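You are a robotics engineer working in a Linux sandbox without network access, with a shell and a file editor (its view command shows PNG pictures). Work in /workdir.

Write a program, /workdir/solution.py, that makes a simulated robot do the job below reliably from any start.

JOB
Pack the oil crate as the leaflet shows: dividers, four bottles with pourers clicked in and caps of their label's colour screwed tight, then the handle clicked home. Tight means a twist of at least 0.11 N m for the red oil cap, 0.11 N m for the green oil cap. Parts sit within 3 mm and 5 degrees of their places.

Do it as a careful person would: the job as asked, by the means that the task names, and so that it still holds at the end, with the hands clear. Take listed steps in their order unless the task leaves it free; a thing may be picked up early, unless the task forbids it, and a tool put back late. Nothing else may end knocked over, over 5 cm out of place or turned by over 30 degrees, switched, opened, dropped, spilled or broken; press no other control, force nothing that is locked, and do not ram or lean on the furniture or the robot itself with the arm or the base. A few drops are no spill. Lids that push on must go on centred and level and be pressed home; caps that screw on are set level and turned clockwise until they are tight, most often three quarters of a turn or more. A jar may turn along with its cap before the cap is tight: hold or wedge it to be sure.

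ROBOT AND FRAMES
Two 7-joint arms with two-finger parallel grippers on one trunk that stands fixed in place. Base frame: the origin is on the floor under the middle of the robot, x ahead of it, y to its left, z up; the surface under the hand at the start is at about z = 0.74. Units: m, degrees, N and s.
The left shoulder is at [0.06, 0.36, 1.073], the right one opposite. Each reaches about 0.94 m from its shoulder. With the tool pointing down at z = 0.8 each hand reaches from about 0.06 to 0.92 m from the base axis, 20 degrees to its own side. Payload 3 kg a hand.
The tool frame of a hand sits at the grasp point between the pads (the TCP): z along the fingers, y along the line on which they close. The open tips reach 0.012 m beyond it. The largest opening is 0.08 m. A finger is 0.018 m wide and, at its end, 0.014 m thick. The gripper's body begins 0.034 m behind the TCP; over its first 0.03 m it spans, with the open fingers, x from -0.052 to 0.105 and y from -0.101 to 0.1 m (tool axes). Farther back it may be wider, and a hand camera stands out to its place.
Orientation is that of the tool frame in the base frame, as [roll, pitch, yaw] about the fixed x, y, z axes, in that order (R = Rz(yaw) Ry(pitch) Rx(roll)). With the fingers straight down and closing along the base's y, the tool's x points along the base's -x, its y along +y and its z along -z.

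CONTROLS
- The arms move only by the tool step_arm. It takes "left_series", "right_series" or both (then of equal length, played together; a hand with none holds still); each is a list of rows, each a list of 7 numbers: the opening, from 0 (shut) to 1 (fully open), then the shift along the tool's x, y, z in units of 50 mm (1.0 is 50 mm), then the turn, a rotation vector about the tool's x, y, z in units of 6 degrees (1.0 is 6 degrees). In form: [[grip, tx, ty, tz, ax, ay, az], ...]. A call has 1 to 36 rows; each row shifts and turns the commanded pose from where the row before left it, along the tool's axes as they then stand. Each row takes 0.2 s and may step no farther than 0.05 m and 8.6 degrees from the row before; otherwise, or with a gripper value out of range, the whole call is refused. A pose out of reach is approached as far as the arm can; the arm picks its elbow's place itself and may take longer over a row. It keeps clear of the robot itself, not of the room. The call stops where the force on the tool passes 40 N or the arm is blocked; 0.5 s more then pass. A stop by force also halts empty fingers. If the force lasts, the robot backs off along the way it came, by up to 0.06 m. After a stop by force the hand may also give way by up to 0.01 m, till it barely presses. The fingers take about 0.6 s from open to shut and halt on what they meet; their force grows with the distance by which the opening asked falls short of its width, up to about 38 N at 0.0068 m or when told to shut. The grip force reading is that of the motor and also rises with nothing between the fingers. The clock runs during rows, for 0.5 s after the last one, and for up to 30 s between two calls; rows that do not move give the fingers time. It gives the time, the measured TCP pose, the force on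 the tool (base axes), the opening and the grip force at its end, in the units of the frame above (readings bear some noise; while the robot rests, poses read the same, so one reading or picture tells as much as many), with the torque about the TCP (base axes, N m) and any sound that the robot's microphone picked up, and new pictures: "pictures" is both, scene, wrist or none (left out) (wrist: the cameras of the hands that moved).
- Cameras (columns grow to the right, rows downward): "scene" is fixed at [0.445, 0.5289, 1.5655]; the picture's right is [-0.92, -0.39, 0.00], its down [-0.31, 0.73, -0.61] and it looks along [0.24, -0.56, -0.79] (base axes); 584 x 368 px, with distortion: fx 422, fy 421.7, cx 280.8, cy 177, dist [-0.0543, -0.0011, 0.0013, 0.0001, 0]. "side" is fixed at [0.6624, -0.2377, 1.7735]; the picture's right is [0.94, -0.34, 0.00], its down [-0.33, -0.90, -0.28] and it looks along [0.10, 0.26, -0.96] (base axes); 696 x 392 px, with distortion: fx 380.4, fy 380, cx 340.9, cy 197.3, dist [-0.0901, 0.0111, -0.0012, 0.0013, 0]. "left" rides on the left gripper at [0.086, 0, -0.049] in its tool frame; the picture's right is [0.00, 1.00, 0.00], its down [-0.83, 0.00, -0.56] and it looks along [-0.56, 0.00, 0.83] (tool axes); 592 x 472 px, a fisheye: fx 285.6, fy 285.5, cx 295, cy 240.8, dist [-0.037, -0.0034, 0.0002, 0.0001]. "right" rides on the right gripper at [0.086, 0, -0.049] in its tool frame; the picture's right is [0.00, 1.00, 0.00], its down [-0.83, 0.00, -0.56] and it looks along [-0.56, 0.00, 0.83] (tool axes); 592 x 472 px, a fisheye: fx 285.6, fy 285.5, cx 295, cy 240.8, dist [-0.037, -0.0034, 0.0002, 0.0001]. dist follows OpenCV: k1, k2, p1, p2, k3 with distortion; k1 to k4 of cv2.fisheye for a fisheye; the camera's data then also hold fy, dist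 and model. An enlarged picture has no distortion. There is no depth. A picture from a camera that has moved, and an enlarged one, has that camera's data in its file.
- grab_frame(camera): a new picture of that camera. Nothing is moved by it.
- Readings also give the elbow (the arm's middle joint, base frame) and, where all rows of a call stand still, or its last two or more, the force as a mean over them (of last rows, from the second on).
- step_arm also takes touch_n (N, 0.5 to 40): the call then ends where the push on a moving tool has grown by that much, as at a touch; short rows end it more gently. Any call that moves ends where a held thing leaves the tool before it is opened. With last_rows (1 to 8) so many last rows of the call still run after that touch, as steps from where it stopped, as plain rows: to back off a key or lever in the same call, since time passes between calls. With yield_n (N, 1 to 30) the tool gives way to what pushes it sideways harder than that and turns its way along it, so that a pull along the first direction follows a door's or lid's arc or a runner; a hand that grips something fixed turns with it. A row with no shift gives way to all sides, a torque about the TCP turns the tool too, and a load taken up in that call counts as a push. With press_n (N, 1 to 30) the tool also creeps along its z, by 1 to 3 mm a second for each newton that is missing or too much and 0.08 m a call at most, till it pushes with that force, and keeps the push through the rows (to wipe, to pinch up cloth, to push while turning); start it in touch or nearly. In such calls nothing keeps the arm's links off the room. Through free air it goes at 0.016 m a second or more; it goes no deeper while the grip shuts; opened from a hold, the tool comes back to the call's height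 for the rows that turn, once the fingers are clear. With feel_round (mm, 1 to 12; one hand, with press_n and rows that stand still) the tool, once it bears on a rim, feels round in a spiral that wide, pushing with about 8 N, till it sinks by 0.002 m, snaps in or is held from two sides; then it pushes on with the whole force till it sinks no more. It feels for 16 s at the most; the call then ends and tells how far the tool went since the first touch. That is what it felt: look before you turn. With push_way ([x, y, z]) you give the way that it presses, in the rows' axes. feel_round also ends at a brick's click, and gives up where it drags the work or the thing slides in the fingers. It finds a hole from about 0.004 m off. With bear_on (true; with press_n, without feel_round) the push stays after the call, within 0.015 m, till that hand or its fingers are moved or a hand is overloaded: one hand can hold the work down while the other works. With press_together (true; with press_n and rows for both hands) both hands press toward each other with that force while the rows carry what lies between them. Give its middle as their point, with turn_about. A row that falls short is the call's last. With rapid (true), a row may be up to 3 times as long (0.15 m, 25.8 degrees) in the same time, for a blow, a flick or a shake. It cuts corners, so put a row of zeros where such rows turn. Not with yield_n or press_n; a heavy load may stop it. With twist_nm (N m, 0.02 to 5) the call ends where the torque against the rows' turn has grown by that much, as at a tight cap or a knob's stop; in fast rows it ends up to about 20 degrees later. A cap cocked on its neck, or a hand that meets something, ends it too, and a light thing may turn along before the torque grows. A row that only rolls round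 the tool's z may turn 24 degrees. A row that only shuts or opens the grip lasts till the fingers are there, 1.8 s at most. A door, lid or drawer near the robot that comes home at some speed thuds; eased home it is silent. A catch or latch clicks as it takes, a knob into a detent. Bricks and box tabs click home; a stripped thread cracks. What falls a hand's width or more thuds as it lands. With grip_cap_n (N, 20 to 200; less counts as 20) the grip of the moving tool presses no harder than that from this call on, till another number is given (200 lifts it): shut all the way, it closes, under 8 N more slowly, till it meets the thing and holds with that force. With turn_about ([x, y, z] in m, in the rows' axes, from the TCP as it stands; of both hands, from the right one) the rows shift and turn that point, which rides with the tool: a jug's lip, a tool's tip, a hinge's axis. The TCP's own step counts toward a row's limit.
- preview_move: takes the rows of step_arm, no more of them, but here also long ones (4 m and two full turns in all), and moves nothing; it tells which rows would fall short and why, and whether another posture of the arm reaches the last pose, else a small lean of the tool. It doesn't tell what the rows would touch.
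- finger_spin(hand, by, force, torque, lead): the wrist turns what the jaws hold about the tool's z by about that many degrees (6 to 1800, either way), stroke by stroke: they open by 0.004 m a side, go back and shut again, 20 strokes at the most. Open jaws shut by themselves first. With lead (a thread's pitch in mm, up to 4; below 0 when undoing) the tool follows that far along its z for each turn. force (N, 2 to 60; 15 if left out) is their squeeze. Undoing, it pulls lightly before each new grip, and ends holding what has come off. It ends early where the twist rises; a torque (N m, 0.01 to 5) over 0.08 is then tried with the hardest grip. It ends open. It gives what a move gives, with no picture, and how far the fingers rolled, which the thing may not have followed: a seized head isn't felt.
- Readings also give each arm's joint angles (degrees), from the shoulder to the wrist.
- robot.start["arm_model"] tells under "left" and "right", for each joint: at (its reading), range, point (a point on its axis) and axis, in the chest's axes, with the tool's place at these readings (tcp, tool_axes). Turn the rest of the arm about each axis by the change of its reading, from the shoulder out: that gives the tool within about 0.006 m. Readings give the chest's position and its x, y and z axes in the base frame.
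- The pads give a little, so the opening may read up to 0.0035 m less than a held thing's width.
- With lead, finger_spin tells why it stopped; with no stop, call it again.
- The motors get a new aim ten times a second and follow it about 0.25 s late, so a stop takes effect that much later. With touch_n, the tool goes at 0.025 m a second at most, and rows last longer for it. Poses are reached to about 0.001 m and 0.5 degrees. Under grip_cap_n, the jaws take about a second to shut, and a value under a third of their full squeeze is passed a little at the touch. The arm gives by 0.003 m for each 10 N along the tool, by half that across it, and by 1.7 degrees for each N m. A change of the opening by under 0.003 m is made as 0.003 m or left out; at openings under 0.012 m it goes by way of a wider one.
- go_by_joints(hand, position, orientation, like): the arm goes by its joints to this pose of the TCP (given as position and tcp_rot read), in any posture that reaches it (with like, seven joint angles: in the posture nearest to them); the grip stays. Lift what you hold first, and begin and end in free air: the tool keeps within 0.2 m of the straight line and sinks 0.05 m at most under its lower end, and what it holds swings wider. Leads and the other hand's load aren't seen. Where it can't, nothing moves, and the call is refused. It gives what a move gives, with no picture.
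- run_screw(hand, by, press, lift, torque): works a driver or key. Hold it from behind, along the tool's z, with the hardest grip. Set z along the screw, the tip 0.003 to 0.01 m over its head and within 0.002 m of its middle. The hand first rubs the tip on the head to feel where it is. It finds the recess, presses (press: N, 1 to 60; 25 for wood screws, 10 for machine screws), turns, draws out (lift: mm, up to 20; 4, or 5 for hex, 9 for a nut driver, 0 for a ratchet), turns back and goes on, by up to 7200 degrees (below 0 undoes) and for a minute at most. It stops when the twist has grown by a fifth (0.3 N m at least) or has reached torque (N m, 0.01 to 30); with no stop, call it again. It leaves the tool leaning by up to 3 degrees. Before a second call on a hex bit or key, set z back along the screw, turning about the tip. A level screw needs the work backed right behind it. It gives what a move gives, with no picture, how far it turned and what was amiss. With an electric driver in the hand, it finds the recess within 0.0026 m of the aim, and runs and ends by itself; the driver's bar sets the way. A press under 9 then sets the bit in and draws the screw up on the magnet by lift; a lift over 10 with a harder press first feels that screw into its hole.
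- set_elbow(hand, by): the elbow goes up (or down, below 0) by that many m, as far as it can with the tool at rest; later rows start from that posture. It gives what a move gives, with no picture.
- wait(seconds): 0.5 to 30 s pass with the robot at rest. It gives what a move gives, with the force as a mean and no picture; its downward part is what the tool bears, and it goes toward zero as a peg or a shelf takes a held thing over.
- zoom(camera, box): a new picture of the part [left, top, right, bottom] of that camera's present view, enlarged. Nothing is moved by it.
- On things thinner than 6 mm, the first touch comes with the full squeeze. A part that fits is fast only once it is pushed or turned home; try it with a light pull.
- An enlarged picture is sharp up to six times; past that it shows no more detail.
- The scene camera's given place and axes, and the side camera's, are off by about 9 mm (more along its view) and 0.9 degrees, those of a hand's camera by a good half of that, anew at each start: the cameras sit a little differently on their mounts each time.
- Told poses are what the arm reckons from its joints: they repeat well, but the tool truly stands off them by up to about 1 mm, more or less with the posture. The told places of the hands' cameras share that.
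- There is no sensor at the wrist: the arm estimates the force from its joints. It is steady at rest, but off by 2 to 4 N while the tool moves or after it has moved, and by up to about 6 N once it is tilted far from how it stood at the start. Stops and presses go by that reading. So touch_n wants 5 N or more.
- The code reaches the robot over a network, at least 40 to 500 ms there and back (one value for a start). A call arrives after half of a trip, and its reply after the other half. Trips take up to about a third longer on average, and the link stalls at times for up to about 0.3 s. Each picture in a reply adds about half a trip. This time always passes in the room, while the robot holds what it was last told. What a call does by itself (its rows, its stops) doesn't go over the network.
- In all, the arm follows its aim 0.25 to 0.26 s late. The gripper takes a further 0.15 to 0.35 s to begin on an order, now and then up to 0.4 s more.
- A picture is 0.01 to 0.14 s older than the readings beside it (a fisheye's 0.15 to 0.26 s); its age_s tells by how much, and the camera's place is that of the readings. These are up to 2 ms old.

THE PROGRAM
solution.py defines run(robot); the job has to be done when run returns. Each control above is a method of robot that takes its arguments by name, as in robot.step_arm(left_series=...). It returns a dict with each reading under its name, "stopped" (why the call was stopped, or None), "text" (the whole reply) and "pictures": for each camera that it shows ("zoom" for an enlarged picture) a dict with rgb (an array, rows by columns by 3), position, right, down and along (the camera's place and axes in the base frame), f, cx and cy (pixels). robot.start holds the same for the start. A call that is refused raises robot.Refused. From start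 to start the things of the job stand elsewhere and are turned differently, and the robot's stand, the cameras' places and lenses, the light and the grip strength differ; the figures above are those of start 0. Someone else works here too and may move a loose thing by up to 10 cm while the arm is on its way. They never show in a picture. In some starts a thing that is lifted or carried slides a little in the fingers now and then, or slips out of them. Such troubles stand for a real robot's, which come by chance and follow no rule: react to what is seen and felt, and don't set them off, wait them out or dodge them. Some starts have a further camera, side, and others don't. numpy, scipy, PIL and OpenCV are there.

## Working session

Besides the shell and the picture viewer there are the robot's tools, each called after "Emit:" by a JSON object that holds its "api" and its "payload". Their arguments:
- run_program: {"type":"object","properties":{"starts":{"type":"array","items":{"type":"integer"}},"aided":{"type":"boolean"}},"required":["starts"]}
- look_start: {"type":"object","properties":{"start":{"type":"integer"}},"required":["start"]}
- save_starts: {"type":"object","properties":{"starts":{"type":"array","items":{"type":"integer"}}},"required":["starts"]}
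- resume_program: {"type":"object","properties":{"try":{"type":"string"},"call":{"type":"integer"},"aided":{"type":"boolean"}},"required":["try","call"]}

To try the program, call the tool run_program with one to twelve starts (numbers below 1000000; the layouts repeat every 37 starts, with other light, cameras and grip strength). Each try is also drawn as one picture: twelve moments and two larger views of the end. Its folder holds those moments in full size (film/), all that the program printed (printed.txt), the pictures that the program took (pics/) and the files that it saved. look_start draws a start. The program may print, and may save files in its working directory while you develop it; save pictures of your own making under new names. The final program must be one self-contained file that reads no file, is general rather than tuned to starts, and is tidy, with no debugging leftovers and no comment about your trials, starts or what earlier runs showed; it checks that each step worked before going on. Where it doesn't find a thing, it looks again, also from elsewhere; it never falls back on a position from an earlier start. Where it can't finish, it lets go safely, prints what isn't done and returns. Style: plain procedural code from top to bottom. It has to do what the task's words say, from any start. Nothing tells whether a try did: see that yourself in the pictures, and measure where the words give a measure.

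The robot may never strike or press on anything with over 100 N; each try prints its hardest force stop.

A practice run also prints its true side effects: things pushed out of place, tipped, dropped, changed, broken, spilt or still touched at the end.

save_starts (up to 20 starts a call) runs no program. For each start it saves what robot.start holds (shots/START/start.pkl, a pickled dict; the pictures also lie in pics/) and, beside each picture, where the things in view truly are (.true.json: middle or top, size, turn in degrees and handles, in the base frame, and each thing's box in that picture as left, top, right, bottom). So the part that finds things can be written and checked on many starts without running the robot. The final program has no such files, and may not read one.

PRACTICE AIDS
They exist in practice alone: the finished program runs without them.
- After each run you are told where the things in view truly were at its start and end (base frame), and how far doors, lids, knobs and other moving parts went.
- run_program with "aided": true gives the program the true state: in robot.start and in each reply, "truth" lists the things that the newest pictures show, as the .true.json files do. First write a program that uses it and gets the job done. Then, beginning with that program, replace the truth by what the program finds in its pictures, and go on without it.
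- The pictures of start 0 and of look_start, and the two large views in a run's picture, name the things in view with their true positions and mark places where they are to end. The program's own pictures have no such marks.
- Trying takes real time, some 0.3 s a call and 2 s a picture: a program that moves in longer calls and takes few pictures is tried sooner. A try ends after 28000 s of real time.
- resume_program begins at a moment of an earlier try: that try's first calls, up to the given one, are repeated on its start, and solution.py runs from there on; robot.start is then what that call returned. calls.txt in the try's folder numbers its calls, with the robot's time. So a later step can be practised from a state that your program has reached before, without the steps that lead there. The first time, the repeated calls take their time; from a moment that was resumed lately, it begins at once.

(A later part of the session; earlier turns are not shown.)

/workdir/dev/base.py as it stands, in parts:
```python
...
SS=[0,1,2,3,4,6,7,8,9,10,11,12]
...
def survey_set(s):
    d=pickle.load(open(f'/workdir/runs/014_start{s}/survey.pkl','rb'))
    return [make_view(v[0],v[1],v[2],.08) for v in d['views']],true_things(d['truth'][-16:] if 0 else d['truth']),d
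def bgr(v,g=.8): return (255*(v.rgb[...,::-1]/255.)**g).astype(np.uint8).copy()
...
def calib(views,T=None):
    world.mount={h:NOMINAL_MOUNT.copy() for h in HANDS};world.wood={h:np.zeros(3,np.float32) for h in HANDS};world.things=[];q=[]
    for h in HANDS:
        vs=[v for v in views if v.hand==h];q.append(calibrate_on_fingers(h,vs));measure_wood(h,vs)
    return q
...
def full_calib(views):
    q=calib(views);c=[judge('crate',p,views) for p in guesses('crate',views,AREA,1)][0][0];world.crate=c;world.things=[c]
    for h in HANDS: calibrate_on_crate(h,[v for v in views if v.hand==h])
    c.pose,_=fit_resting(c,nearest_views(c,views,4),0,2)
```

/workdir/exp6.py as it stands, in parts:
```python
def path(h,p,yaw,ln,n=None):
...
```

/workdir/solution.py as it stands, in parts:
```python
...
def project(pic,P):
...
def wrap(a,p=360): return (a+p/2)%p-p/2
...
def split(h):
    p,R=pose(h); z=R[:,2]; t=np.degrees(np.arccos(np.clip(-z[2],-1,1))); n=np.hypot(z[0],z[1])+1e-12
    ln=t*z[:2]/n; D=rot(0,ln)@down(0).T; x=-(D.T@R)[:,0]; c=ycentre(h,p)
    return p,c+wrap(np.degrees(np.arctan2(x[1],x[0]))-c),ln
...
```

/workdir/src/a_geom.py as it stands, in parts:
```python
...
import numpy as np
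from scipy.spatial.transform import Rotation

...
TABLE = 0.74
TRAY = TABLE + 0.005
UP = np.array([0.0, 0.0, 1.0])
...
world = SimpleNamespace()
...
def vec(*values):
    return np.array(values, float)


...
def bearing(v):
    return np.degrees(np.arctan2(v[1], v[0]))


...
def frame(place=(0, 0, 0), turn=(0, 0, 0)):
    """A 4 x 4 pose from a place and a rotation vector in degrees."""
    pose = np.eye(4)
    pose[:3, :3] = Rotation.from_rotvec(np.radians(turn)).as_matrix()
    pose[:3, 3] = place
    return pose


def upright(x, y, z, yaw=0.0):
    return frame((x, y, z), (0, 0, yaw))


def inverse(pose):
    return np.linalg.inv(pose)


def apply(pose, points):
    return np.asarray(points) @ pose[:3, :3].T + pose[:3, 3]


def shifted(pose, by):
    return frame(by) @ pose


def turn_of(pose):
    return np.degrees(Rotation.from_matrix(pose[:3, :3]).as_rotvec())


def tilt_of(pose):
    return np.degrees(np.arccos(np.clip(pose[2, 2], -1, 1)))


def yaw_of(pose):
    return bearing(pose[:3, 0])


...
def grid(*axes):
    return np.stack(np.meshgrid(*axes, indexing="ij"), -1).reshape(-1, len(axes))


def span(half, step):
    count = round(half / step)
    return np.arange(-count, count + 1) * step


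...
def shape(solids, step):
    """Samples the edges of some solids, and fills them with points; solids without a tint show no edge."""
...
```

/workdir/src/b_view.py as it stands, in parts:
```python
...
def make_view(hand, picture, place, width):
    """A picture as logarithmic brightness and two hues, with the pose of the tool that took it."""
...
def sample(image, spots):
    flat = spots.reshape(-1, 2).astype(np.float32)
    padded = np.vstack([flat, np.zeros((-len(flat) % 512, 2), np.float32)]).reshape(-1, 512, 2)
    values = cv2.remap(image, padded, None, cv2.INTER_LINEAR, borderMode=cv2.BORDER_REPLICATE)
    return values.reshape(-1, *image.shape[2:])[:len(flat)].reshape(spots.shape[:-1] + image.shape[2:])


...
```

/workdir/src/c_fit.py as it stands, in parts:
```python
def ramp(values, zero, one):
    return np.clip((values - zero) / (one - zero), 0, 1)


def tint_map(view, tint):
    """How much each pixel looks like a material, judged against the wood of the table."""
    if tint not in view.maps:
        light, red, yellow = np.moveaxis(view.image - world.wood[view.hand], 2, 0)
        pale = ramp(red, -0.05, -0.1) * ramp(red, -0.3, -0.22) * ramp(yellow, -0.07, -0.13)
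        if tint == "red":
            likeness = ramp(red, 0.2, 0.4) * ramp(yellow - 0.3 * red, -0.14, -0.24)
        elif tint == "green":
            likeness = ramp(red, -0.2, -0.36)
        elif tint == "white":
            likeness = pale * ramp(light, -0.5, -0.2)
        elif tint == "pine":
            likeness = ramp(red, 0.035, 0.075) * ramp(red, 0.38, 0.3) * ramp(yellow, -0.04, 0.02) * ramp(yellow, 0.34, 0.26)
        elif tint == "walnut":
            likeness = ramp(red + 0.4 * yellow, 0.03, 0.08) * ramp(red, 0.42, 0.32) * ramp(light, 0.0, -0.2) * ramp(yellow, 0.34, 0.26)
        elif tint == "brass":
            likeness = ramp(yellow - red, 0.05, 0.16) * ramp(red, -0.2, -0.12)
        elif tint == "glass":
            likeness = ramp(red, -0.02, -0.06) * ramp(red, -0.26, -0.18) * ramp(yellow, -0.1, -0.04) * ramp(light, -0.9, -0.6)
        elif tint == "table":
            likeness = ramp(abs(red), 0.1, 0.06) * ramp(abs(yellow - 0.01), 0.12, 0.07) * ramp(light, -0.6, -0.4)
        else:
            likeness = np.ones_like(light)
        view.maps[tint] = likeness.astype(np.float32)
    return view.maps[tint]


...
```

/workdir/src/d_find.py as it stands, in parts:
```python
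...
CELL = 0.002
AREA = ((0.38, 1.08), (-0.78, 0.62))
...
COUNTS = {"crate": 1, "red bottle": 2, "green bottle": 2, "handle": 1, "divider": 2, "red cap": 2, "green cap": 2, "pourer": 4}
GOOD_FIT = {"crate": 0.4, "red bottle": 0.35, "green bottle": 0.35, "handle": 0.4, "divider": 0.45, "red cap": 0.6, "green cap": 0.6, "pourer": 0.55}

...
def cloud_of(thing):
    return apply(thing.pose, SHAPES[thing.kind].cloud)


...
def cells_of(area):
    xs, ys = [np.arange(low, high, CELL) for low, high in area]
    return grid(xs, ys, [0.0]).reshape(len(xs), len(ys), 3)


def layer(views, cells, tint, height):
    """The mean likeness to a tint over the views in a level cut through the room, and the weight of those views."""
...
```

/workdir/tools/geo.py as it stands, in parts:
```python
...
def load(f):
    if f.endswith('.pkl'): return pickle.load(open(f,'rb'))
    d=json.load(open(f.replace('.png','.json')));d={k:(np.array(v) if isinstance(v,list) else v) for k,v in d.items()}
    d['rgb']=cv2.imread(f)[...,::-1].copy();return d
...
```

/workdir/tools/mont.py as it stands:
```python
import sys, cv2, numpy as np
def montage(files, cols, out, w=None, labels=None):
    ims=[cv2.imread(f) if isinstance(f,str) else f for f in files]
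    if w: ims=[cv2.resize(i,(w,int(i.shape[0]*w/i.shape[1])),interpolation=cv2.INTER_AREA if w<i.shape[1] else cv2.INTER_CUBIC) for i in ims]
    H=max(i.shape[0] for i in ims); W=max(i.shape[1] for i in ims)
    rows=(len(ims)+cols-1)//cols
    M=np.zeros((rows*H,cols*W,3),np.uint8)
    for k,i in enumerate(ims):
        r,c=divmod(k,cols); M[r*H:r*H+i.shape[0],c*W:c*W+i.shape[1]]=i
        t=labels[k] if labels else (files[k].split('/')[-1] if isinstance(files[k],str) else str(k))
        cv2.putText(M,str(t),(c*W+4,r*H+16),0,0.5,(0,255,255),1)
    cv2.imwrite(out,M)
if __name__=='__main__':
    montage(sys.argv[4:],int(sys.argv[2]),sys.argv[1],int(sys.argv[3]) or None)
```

```bash
cd /workdir; python - <<'E'
c=open('src/c_fit.py').read()
c=c.replace('''        else:
            likeness = np.ones_like(light)''','''        elif tint == "tray":
            likeness = ramp(light, -0.2, -0.35) * ramp(yellow, -0.08, -0.14)
        elif tint == "bright":
            likeness = light + 2 * yellow
        else:
            likeness = np.ones_like(light)''')
open('src/c_fit.py','w').write(c)
d=open('src/d_find.py').read()
d=d.replace('"divider": 0.45, "red cap"','"divider": 0.5, "red cap"')
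open('src/d_find.py','w').write(d)
E
cat > src/e_table.py <<'E'


# ---------------------------------------------------------------- the table and its trays

TRAY_HALF = vec(0.155, 0.1325)


def find_trays(views, cells):
    dark = layer(views, cells, "tray", TABLE + 0.008)[0]
    reach = span(0.23, CELL)
    points = grid(reach, reach, [0.0])
    yaws, scores = np.arange(-16, 17, 2), []
    for yaw in yaws:
        outside = (abs(apply(upright(0, 0, 0, -yaw), points)[:, :2]) - TRAY_HALF).max(1).reshape(len(reach), -1)
        kernel = (-np.sign(outside) * (abs(outside) < 0.02)).astype(np.float32)
        scores.append(cv2.filter2D(dark, -1, kernel / kernel.clip(0).sum(), borderType=cv2.BORDER_CONSTANT))
    scores, trays = np.array(scores), []
    for _ in range(2):
        turn, *place = np.unravel_index(scores.argmax(), scores.shape)
        if scores.max() < 0.3:
            break
        trays.append(upright(*cells[tuple(place)][:2], TABLE, yaws[turn]))
        scores[:, np.linalg.norm(cells - cells[tuple(place)], axis=2) < 0.24] = 0
    return trays


def off_tray(points):
    """Level distance from the nearest tray's outline; below zero on a tray."""
    return np.min([(abs(apply(inverse(tray), points)[..., :2]) - TRAY_HALF).max(-1) for tray in world.trays], axis=0)


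def level_at(place):
    return TRAY if off_tray(place) < 0 else TABLE


def room_at(points):
    """How far the level surface goes on around each point."""
    return sample(world.room, (points[..., 1::-1] - (AREA[1][0], AREA[0][0])) / CELL)


def map_table(views):
    """Maps where there is level room, and what stands in the hands' way besides the parts."""
    cells = cells_of(AREA)
    outside = off_tray(cells)
    xs, ys = cells[..., 0], cells[..., 1]
    across = (ys[0] > ys[outside < 0].min() - 0.14) & (ys[0] < ys[outside < 0].max() + 0.14)
    wood = layer(views, cells, "table", TABLE)[0]
    profile = np.median((wood + layer(views, cells, "bright", TABLE)[0])[:, across], axis=1)
    front = xs[2:-2, 0][np.argmax((profile[4:] - profile[:-4]) * (abs(xs[2:-2, 0] - xs[outside < 0].min() + 0.08) < 0.075))]

    parts = np.vstack([cloud_of(thing) for thing in world.things])
    near_part = cKDTree(parts[:, :2]).query(cells[..., :2], distance_upper_bound=0.03)[0] < 0.03
    strange = ((wood < 0.3) & (outside > 0.006) & ~near_part & (xs > front)).astype(np.uint8)
    strange = cv2.morphologyEx(strange, cv2.MORPH_OPEN, np.ones((25, 25), np.uint8)) > 0
    heights = np.minimum(0.01 + 1.2 * CELL * np.cumsum(strange, axis=0), 0.22) * strange
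    heights[(outside > -0.012) & (outside < 0.002)] = 0.017
    for pose, half, height in world.stands:
        heights[(abs(apply(inverse(pose), cells)[..., :2]) < half).all(-1)] = height

    level = (heights == 0) & (xs > front) & (xs < xs[outside < 0].max()) & across
    world.room = cv2.distanceTransform(np.pad(level, 1).astype(np.uint8), cv2.DIST_L2, 5)[1:-1, 1:-1] * CELL
    world.fixtures = (cells + (TABLE + heights)[..., None] * UP)[::4, ::4][heights[::4, ::4] > 0]
E
sed -i 's/^from scipy.spatial.transform import Rotation/from scipy.spatial import cKDTree\nfrom scipy.spatial.transform import Rotation/' src/a_geom.py
cd dev; cat > t3.py <<'E'
from base import *
ims=[]
for s in SS:
    views,T,d=survey_set(s);calib(views);t0=time.time()
    world.things=T;world.trays=find_trays(views,cells_of(AREA));world.stands=[]
    map_table(views);X=min(t.pose[0,3] for t in T if t.kind=='divider')
    cells=cells_of(AREA)
    print(s,'%.1fs'%(time.time()-t0),[(t[:2,3].round(3),round(yaw_of(t))) for t in world.trays],'front',(cells[...,0][world.room>0].min()).round(3),X)
    im=cv2.cvtColor(np.clip(world.room*2500+60*(world.room>0),0,255).astype(np.uint8),cv2.COLOR_GRAY2BGR)
    for p in world.fixtures: cv2.circle(im,(int((p[1]-AREA[1][0])/CELL),int((p[0]-AREA[0][0])/CELL)),1,(0,int((p[2]-.74)*1100),255),-1)
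    ims.append(np.ascontiguousarray(im[::-1,::-1]))
montage(ims,4,'../view/a.png',460,[str(i) for i in SS])
E
python t3.py 2>&1 | tail -13
```

```text
0 1.0s [(array([ 0.774, -0.264]), 2), (array([0.772, 0.232]), 2)] front 0.568 0.845
1 0.9s [(array([ 0.77 , -0.254]), 2), (array([0.776, 0.234]), 0)] front 0.572 0.845
2 0.9s [(array([ 0.724, -0.324]), 0), (array([0.724, 0.21 ]), 4)] front 0.52 0.795
3 0.9s [(array([0.628, 0.112]), -2), (array([ 0.626, -0.378]), 0)] front 0.422 0.698
4 0.9s [(array([ 0.61, -0.22]), -2), (array([0.626, 0.284]), -2)] front 0.422 0.695
6 0.7s [(array([ 0.728, -0.436]), -2), (array([0.724, 0.082]), 0)] front 0.52 0.795
7 0.9s [(array([0.606, 0.138]), 2), (array([ 0.626, -0.378]), 0)] front 0.42 0.678
8 0.9s [(array([ 0.726, -0.376]), 0), (array([0.726, 0.132]), -2)] front 0.52 0.795
9 0.9s [(array([ 0.774, -0.224]), -2), (array([0.772, 0.278]), 2)] front 0.57 0.841
10 0.7s [(array([ 0.726, -0.352]), 2), (array([0.726, 0.178]), 0)] front 0.52 0.795
11 0.7s [(array([ 0.76 , -0.336]), -2), (array([0.774, 0.186]), 0)] front 0.57 0.845
12 0.7s [(array([ 0.768, -0.264]), 2), (array([0.778, 0.226]), -2)] front 0.57 0.846
```

View /workdir/view/a.png

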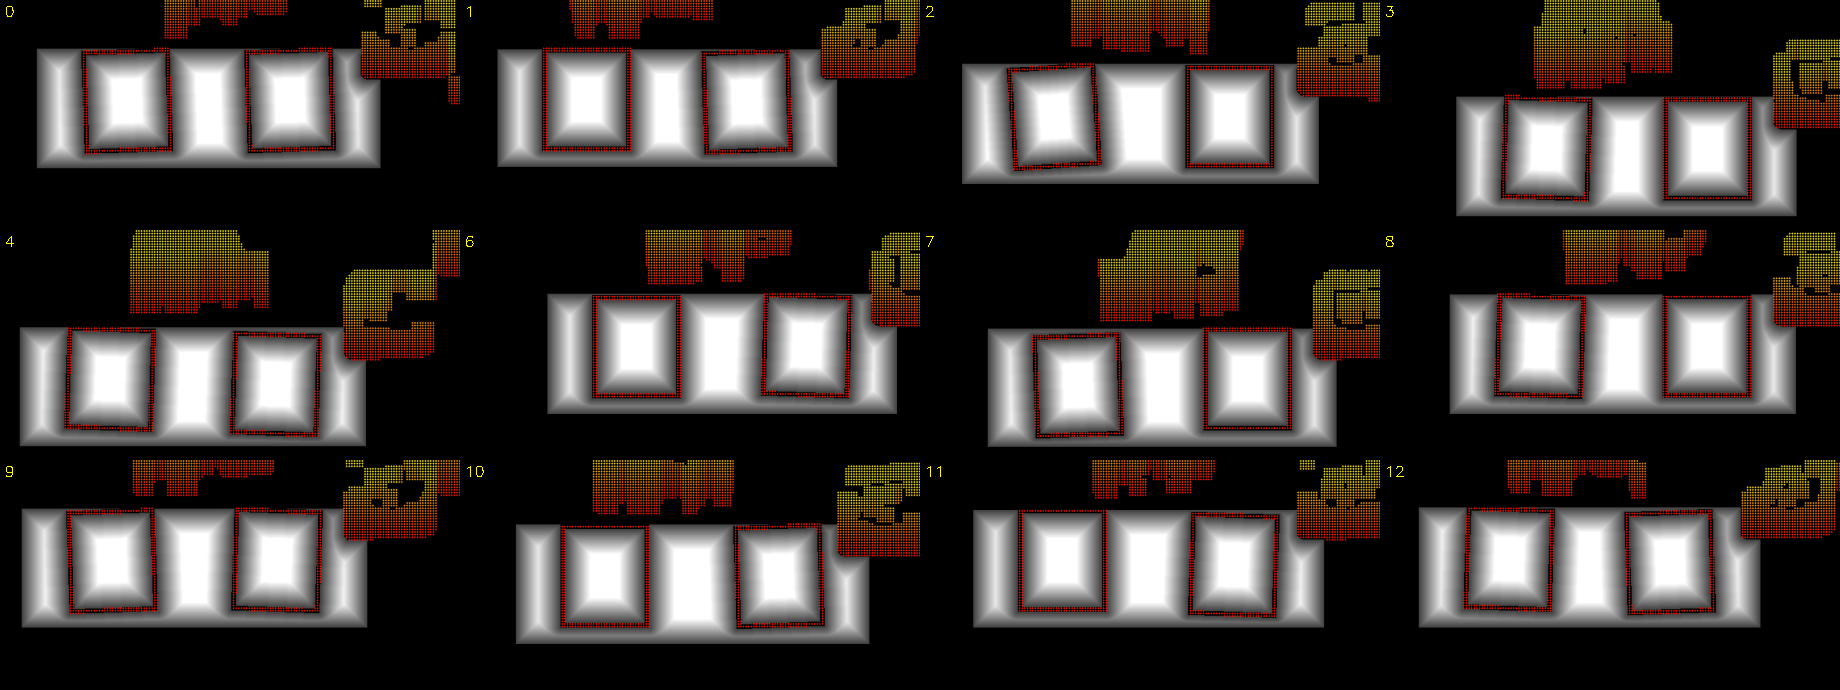

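```bash
cd /workdir/dev; cat > t4.py <<'E'
from base import *
for s in [0,8,9]:
    views,T,d=survey_set(s);full_calib(views)
    cells=cells_of(AREA);tr=find_trays(views,cells);tr=max(tr,key=lambda t:t[1,3]) if s!=9 else min(tr,key=lambda t:t[1,3])
    for z in (0.004,0.008,0.012,0.016):
        dark=layer(views,cells,'tray',TABLE+z)[0];i,j=[int(round((tr[k,3]-AREA[k][0])/CELL)) for k in (0,1)]
        px=dark[i-90:i+90,j+30:j+55].mean(1);py=dark[i-60:i-30,j-80:j+80].mean(0)
        def edges(p): 
            g=np.diff(p);return (g.argmin()-g.argmax())*CELL/2,g.max().round(2),g.min().round(2)
        print(s,z,edges(px),edges(py))
E
python t4.py
```

```text
0 0.004 (np.float64(0.151), np.float32(0.24), np.float32(-0.18)) (np.float64(0.126), np.float32(0.39), np.float32(-0.44))
0 0.008 (np.float64(0.151), np.float32(0.22), np.float32(-0.26)) (np.float64(0.126), np.float32(0.52), np.float32(-0.41))
0 0.012 (np.float64(0.128), np.float32(0.19), np.float32(-0.24)) (np.float64(0.125), np.float32(0.41), np.float32(-0.47))
0 0.016 (np.float64(0.151), np.float32(0.22), np.float32(-0.24)) (np.float64(0.123), np.float32(0.28), np.float32(-0.45))
8 0.004 (np.float64(0.155), np.float32(0.17), np.float32(-0.28)) (np.float64(0.13), np.float32(0.24), np.float32(-0.35))
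8 0.008 (np.float64(0.151), np.float32(0.43), np.float32(-0.32)) (np.float64(0.124), np.float32(0.35), np.float32(-0.43))
8 0.012 (np.float64(0.15), np.float32(0.42), np.float32(-0.32)) (np.float64(0.125), np.float32(0.32), np.float32(-0.35))
8 0.016 (np.float64(0.148), np.float32(0.31), np.float32(-0.28)) (np.float64(0.121), np.float32(0.21), np.float32(-0.27))
9 0.004 (np.float64(0.12), np.float32(0.21), np.float32(-0.21)) (np.float64(0.129), np.float32(0.44), np.float32(-0.26))
9 0.008 (np.float64(0.149), np.float32(0.32), np.float32(-0.24)) (np.float64(0.127), np.float32(0.54), np.float32(-0.41))
9 0.012 (np.float64(0.148), np.float32(0.28), np.float32(-0.18)) (np.float64(0.126), np.float32(0.46), np.float32(-0.3))
9 0.016 (np.float64(0.05), np.float32(0.22), np.float32(-0.18)) (np.float64(0.124), np.float32(0.39), np.float32(-0.27))
```

```bash
cd /workdir; sed -i 's/TRAY_HALF = vec(0.155, 0.1325)/TRAY_HALF = vec(0.15, 0.125)/; s/yaws, scores = np.arange(-16, 17, 2), \[\]/yaws, scores = np.arange(-15, 16, 1.5), []/' src/e_table.py
python - <<'E'
e=open('/workdir/src/e_table.py').read()
e=e.replace('''    strange = cv2.morphologyEx(strange, cv2.MORPH_OPEN, np.ones((25, 25), np.uint8)) > 0
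''','''    strange = cv2.blur(strange.astype(np.float32), (21, 21)) > 0.5
''')
open('/workdir/src/e_table.py','w').write(e)
E
cat > src/f_arm.py <<'E'


# ---------------------------------------------------------------- moving the arms

HOME = {"left": (0.45, 0.45, 1.08), "right": (0.45, -0.45, 1.08)}
SIDE = {"left": 1, "right": -1}
FINGERS_DOWN = frame(turn=(0, 180, 0))
FULL_OPENING = 0.08


class Trouble(Exception):
    """A step went wrong; a fresh look at the table may show how to go on."""


def tool_of(hand):
    pose = frame(world.reading[hand + "_position"])
    pose[:3, :3] = Rotation.from_euler("xyz", world.reading[hand + "_tcp_rot"], degrees=True).as_matrix()
    return pose


def width_of(hand):
    return world.reading[hand + "_gripper_width"]


def held_by(hand):
    return next((thing for thing in world.things if thing.holder == hand), None)


def call(control, **arguments):
    """Uses one of the robot's controls, keeps its readings, and notices when a held thing is gone."""
    reply = getattr(world.robot, control)(**arguments)
    world.reading.update(reply)
    for hand in HANDS:
        thing = held_by(hand)
        if thing:
            thing.pose = tool_of(hand) @ thing.grip
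            if width_of(hand) < 0.5 * world.held_width[hand]:
                thing.holder = None
                raise Trouble(f"the {thing.kind} slipped out of the {hand} hand")
    return reply


def tool_pose(place, yaw, lean=(0, 0, 0)):
    """At yaw 0 the fingers close along y with the camera toward the robot; lean is a level rotation vector."""
    return frame(place, lean) @ upright(0, 0, 0, yaw) @ FINGERS_DOWN


def middle_yaw(hand, place):
    """The yaw at which the wrist's last joint is in the middle of its range."""
    return bearing(place - SHOULDER[hand]) - 45 * SIDE[hand]


def angles_of(hand, pose):
    axis = np.cross(-UP, pose[:3, 2])
    lean = axis / (np.linalg.norm(axis) + 1e-12) * (180 - tilt_of(pose))
    middle = middle_yaw(hand, pose[:3, 3])
    return middle + wrap(yaw_of(frame(turn=-lean) @ pose @ FINGERS_DOWN) - middle), lean


def spare_reach(hand, pose):
    """How much farther from the shoulder the wrist could be."""
    along = pose[:3, 2]
    flange = pose[:3, 3] - 0.207 * along - SHOULDER[hand]
    return 0.719 - np.hypot(flange @ along, np.linalg.norm(np.cross(flange, along)) - 0.088)


def steps_between(hand, start, goal, stride):
    (yaw, lean), (last_yaw, last_lean) = angles_of(hand, start), angles_of(hand, goal)
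    way = goal[:3, 3] - start[:3, 3]
    count = int(max(np.linalg.norm(way) / stride, (abs(last_yaw - yaw) + np.linalg.norm(last_lean - lean)) / 8)) + 1
    return [tool_pose(start[:3, 3] + part * way, yaw + part * (last_yaw - yaw), lean + part * (last_lean - lean))
            for part in np.arange(1, count + 1) / count]


def still(hand, count):
    return [[world.opening[hand] / FULL_OPENING, 0, 0, 0, 0, 0, 0]] * count


def rows_through(hand, goals, stride=0.04):
    """Rows that lead through the poses, with a pause at each corner."""
    rows, last = [], tool_of(hand)
    for goal in goals:
        rows += still(hand, 1 if rows else 0)
        for pose in steps_between(hand, last, goal, stride):
            step = inverse(last) @ pose
            rows.append([float(value) for value in (world.opening[hand] / FULL_OPENING, *step[:3, 3] / 0.05, *turn_of(step) / 6)])
            last = pose
    return rows


def play(series, pictures="none", **options):
    """Plays rows for one hand or both; returns the last reply."""
    count = max(map(len, series.values()))
    series = {hand: rows + still(hand, count - len(rows)) for hand, rows in series.items()}
    for first in range(0, count, 36):
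        part = {hand + "_series": rows[first:first + 36] for hand, rows in series.items()}
        reply = call("step_arm", **part, **options, pictures=pictures if first + 36 >= count else "none")
        if reply["stopped"] and not options:
            raise Trouble(f"the arm was stopped: {reply['stopped']}")
        if reply["stopped"]:
            break
    return reply


def move(hand, *goals, stride=0.04):
    play({hand: rows_through(hand, goals, stride)})
    for _ in range(2):
        miss = inverse(tool_of(hand)) @ goals[-1]
        if np.linalg.norm(miss[:3, 3]) < 0.002 and np.linalg.norm(turn_of(miss)) < 1:
            return
        play({hand: rows_through(hand, goals[-1:])})
    if np.linalg.norm(tool_of(hand)[:3, 3] - goals[-1][:3, 3]) > 0.006:
        raise Trouble(f"the {hand} arm doesn't reach its aim")


def trim(hand, goal):
    """Moves to a pose close by, as exactly as the arm allows."""
    for _ in range(3):
        miss = inverse(tool_of(hand)) @ goal
        if np.linalg.norm(miss[:3, 3]) < 0.00035 and np.linalg.norm(turn_of(miss)) < 0.2:
            return
        play({hand: rows_through(hand, [goal], 0.02)})


def feel(hand, by, force):
    """Moves slowly till something is touched; tells whether it was."""
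    return bool(play({hand: rows_through(hand, [shifted(tool_of(hand), by)], 0.005)}, touch_n=force)["stopped"])


def lift(hand, height):
    play({hand: rows_through(hand, [shifted(tool_of(hand), height * UP)], 0.02)})


def set_opening(hand, opening):
    world.opening[hand] = min(opening, FULL_OPENING)
    play({hand: still(hand, 1)})


def view_from(hand, picture):
    return make_view(hand, picture, world.reading[hand + "_position"], width_of(hand))


def look(hand, *goals):
    """Moves through the poses, if any, and takes a picture at rest."""
    return view_from(hand, play({hand: rows_through(hand, goals) + still(hand, 2)}, "wrist")["pictures"][hand])


def enlarge(view, points):
    """A new, enlarged picture of these points from where the view was taken."""
    spots, size = project(view, points), vec(*view.image.shape[1::-1])
    half = np.clip(np.ptp(spots, axis=0).max() / 2 + 12, 45, 200)
    middle = np.clip((spots.min(0) + spots.max(0)) / 2, half, size - half)
    box = [int(value) for value in (*(middle - half), *(middle + half))]
    return view_from(view.hand, call("zoom", camera=view.hand, box=box)["pictures"]["zoom"])
E
cat > build.py <<'E'
"""build.py [extra files...]: concatenates src/*.py (and dev files) into solution.py"""
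import glob,sys
text=''.join(open(f).read() for f in sorted(glob.glob('/workdir/src/[a-z]_*.py')))
for f in sys.argv[1:]: text+='\n\n'+open(f).read()
open('/workdir/solution.py','w').write(text)
compile(text,'solution.py','exec');print(len(text.split('\n')),'lines')
E
cat > dev/x1.py <<'E'
import pickle
def begin(robot):
    world.robot=robot;world.reading=dict(robot.start);world.things=[];world.opening={h:.08 for h in HANDS};world.held_width={}
def extra(r): return [l[:200] for l in r['text'].split('\n') if not l.startswith(('clock','left_','right_','chest','left joints','right joints'))]
def brief(h,tag,r=None):
    d=world.reading;print(tag,d['clock'],d[h+'_position'],d[h+'_tcp_rot'],'F',d[h+'_wrist_force'],'T',d[h+'_torque'],'w',d[h+'_gripper_width'],extra(r) if r else '')
def keep(name,pic): cv2.imwrite(name+'.png',pic['rgb'][...,::-1]);pickle.dump(pic,open(name+'.pkl','wb'))
def run(robot):
    begin(robot)
    print(robot.start['arm_model']['left'])
    r=robot.preview_move(left_series=[[1,-10,0,2,0,0,0],[1,0,0,0,0,0,30]]);print(r)
    r=robot.preview_move(left_series=[[1,-1,0,0,0,0,0]]);print(r)
    out=[]
    # the left camera looks at the right hand
    L=tool_pose((0.45,0.12,1.10),-90,(-62,0,0))
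    move('right',tool_pose((0.5,-0.3,1.12),0));move('left',tool_pose((0.45,0.3,1.12),-90),L)
    for k,(yaw,ln) in enumerate([(0,0),(90,0),(170,0),(-90,0),(-90,70),(45,0)]):
        move('right',tool_pose((0.45,-0.13,1.06),yaw,(ln,0,0)) if not ln else tool_pose((0.45,-0.13,1.14),yaw,(ln,0,0)))
        p=robot.grab_frame(camera='left')['pictures']['left'];keep(f'hand{k}',p);out.append((p,tool_of('left'),tool_of('right')))
    pickle.dump(out,open('hands.pkl','wb'))
    # how close the two hands may come, tips facing
    move('right',tool_pose((0.5,-0.2,1.1),90,(50,0,0)))
    move('left',tool_pose((0.5,0.2,1.1),-90,(-50,0,0)))
    set_opening('left',0.03);set_opening('right',0.03)
    for gap in (0.1,0.06,0.04,0.03):
        r=play({'left':rows_through('left',[tool_pose((0.5,gap/2,1.05),-90,(-50,0,0))]),'right':rows_through('right',[tool_pose((0.5,-gap/2,1.05),90,(50,0,0))])},'wrist',touch_n=10)
        brief('left','L',r);brief('right','R')
E
python build.py dev/x1.py
```

```text
940 lines
```

Emit:
{"api": "run_program", "payload": {"starts": [0], "aided": true}}

```text
start 0: the program ran to its end; ended at 53 s after 24 calls; force stops 0; side effects: none; picture: runs/016_start0/film.png
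truly, at the start (base frame, m): oil gift crate middle [0.769, 0.006, 0.773], turned 13.0 degrees; slotted divider middle [0.845, 0.235, 0.773], turned -90.0 degrees; slotted divider middle [0.89, 0.235, 0.773], turned -90.0 degrees; sesame oil bottle middle [0.794, 0.297, 0.809], turned -57.0 degrees; sesame oil bottle middle [0.782, -0.293, 0.809], turned -61.0 degrees; perilla oil bottle middle [0.796, 0.209, 0.809], turned 26.0 degrees; perilla oil bottle middle [0.768, -0.216, 0.809], turned -88.0 degrees; oil pourer middle [0.697, 0.311, 0.756], turned 63.0 degrees; red oil cap middle [0.731, 0.143, 0.76], turned -2.0 degrees; oil pourer middle [0.669, -0.283, 0.756], turned 30.0 degrees; red oil cap middle [0.687, -0.187, 0.76], turned 29.0 degrees; oil pourer middle [0.606, 0.212, 0.751], turned 109.0 degrees; green oil cap middle [0.647, 0.305, 0.76], turned -5.0 degrees; oil pourer middle [0.698, -0.24, 0.756], turned -88.0 degrees; green oil cap middle [0.696, -0.347, 0.76], turned 168.0 degrees; crate handle middle [0.879, -0.263, 0.825], turned -88.0 degrees
truly, at the end (base frame, m): oil gift crate middle [0.769, 0.006, 0.773], turned 13.0 degrees; slotted divider middle [0.845, 0.235, 0.773], turned -90.0 degrees; slotted divider middle [0.89, 0.235, 0.773], turned -90.0 degrees; sesame oil bottle middle [0.794, 0.297, 0.809], turned -57.0 degrees; sesame oil bottle middle [0.782, -0.293, 0.809], turned -61.0 degrees; perilla oil bottle middle [0.796, 0.209, 0.809], turned 26.0 degrees; perilla oil bottle middle [0.768, -0.216, 0.809], turned -88.0 degrees; oil pourer middle [0.697, 0.311, 0.756], turned 63.0 degrees; red oil cap middle [0.731, 0.143, 0.76], turned -2.0 degrees; oil pourer middle [0.669, -0.283, 0.756], turned 30.0 degrees; red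 oil cap middle [0.687, -0.187, 0.76], turned 29.0 degrees; oil pourer middle [0.606, 0.212, 0.751], turned 109.0 degrees; green oil cap middle [0.647, 0.305, 0.76], turned -5.0 degrees; oil pourer middle [0.698, -0.24, 0.756], turned -88.0 degrees; green oil cap middle [0.696, -0.347, 0.76], turned 168.0 degrees; crate handle middle [0.879, -0.263, 0.825], turned -88.0 degrees
tilt': 0, 'foot_top_z': [0.745, 0.873]}, {'name': 'perilla oil bottle', 'centre': [0.796, 0.209, 0.809], 'size': [0.047, 0.047, 0.128], 'yaw': 26.0, 'tilt': 0, 'foot_top_z': [0.745, 0.873]}, {'name': 'perilla oil bottle', 'centre': [0.768, -0.216, 0.809], 'size': [0.047, 0.047, 0.128], 'yaw': -88.0, 'tilt': 0, 'foot_top_z': [0.745, 0.873]}, {'name': 'oil pourer', 'centre': [0.697, 0.311, 0.756], 'size': [0.022, 0.022, 0.023], 'yaw': 63.0, 'tilt': 0, 'foot_top_z': [0.745, 0.768]}, {'name': 'red oil cap', 'centre': [0.731, 0.143, 0.76], 'size': [0.032, 0.032, 0.03], 'yaw': -2.0, 'tilt': 0, 'foot_top_z': [0.745, 0.775]}, {'name': 'oil pourer', 'centre': [0.669, -0.283, 0.756], 'size': [0.022, 0.022, 0.023], 'yaw': 30.0, 'tilt': 0, 'foot_top_z': [0.745, 0.768]}, {'name': 'red oil cap', 'centre': [0.687, -0.187, 0.76], 'size': [0.032, 0.032, 0.03], 'yaw': 29.0, 'tilt': 0, 'foot_top_z': [0.745, 0.775]}, {'name': 'oil pourer', 'centre': [0.606, 0.212, 0.751], 'size': [0.022, 0.022, 0.023], 'yaw': 109.0, 'tilt': 0, 'foot_top_z': [0.74, 0.763]}, {'name': 'green oil cap', 'centre': [0.647, 0.305, 0.76], 'size': [0.032, 0.032, 0.03], 'yaw': -5.0, 'tilt': 0, 'foot_top_z': [0.745, 0.775]}, {'name': 'oil pourer', 'centre': [0.698, -0.24, 0.756], 'size': [0.022, 0.022, 0.023], 'yaw': -88.0, 'tilt': 0, 'foot_top_z': [0.745, 0.768]}, {'name': 'green oil cap', 'centre': [0.696, -0.347, 0.76], 'size': [0.032, 0.032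, 0.03], 'yaw': 168.0, 'tilt': 0, 'foot_top_z': [0.745, 0.775]}, {'name': 'crate handle', 'centre': [0.879, -0.263, 0.825], 'size': [0.132, 0.018, 0.16], 'yaw': -88.0, 'tilt': 0, 'foot_top_z': [0.745, 0.905]}], 'pictures': {}}
L 48.2 [0.4988, 0.0495, 1.0511] [-179.7, 50.3, 90.1] F [-0.1, -1.3, -1.6] T [-0.07, 0.03, 0.16] w 0.0302 []
R 48.2 [0.4994, -0.0506, 1.0496] [-179.6, 49.9, -89.7] F [-0.8, -0.5, -0.3] T [0.06, -0.1, -0.02] w 0.0295 
L 50.1 [0.5005, 0.0302, 1.0496] [179.9, 49.6, 89.8] F [-1.1, -0.2, -1.7] T [-0.06, 0.06, 0.22] w 0.0302 []
R 50.1 [0.4999, -0.0296, 1.0499] [179.6, 49.7, -90.2] F [-0.3, -1.3, 0.2] T [0.03, 0.03, -0.04] w 0.0295 
L 51.5 [0.5002, 0.0202, 1.0495] [179.6, 50.1, 89.6] F [-0.9, -0.3, -1.6] T [0.03, 0.06, 0.25] w 0.0302 []
R 51.5 [0.4999, -0.0201, 1.0501] [-179.8, 50.3, -89.9] F [-0.9, 0.0, 0.0] T [0.22, -0.17, -0.11] w 0.0295 
L 52.8 [0.4994, 0.0152, 1.0497] [-179.3, 49.8, 90.4] F [-0.1, -1.6, -1.4] T [0.13, 0.18, 0.2] w 0.0302 []
R 52.8 [0.5005, -0.015, 1.0501] [179.5, 50.1, -90.4] F [-1.8, 0.3, 0.2] T [-0.03, -0.07, -0.01] w 0.0295
```

```bash
cd /workdir; head -3 runs/016_start0/printed.txt | sed "s/'truth'.*//" | cut -c1-1500; python - <<'E'
import sys;sys.path.insert(0,'dev')
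from base import *
D=pickle.load(open('runs/016_start0/hands.pkl','rb'));world.mount={'left':NOMINAL_MOUNT}
ims=[]
for p,L,R in D:
    v=make_view('left',p,L[:3,3],.08);im=bgr(v)
    for box,col in (([(-52,105),(-101,101),(-64,-34)],(255,0,255)),([(-32,32),(-101,101),(-64,-34)],(0,255,0))):
        P=grid(*[np.array(b)/1e3 for b in box]);uv=project(v,apply(R,P))
        for i in range(8):
            for j in range(i):
                if bin(i^j).count('1')==1:
                    q=project(v,apply(R,np.linspace(P[i],P[j],12)));cv2.polylines(im,[(q*16).astype(np.int32)],False,col,1,cv2.LINE_AA,4)
    ims.append(im[40:400,80:520])
montage(ims,3,'view/a.png',640)
E
```

```text
{'at': [9.52, -18.67, 8.86, 143.83, 3.46, 54.83, 15.75], 'range': [[-164.0, 164.0], [-99.0, 99.0], [-164.0, 164.0], [6.0, 174.0], [-164.0, 164.0], [-33.0, 179.0], [-209.0, 119.0]], 'point': [[0.06, 0.36, 0.0], [0.06, 0.36, 0.0], [-0.0398, 0.3767, 0.2994], [0.0343, 0.3514, 0.3255], [0.38, 0.2477, 0.1707], [0.38, 0.2477, 0.1707], [0.4644, 0.2236, 0.0635]], 'axis': [[0.0, 0.0, -1.0], [0.1653, 0.9862, 0.0], [0.3158, -0.0529, -0.9474], [0.3073, 0.9503, 0.0493], [-0.7847, 0.2237, 0.5781], [0.2743, 0.9617, 0.0001], [0.0024, -0.0008, 1.0]], 'slides': [False, False, False, False, False, False, False], 'tcp': [0.4641, 0.2237, -0.0365], 'tool_axes': [[-1.0, 0.003, 0.0024], [0.003, 1.0, 0.0008], [-0.0024, 0.0008, -1.0]]}
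{'stopped': None, 'text': 'left hand would fall short: row 1, 2 (row 1: the arm is stretched; short by 0.117 m and 0.0 degrees; no clear posture reaches the last pose from here)', 'left hand would fall short': 'row 1, 2 (row 1: the arm is stretched; short by 0.117 m and 0.0 degrees; no clear posture reaches the last pose from here)', 
{'stopped': None, 'text': 'every row is in reach', 'every row is in reach': '', 
```

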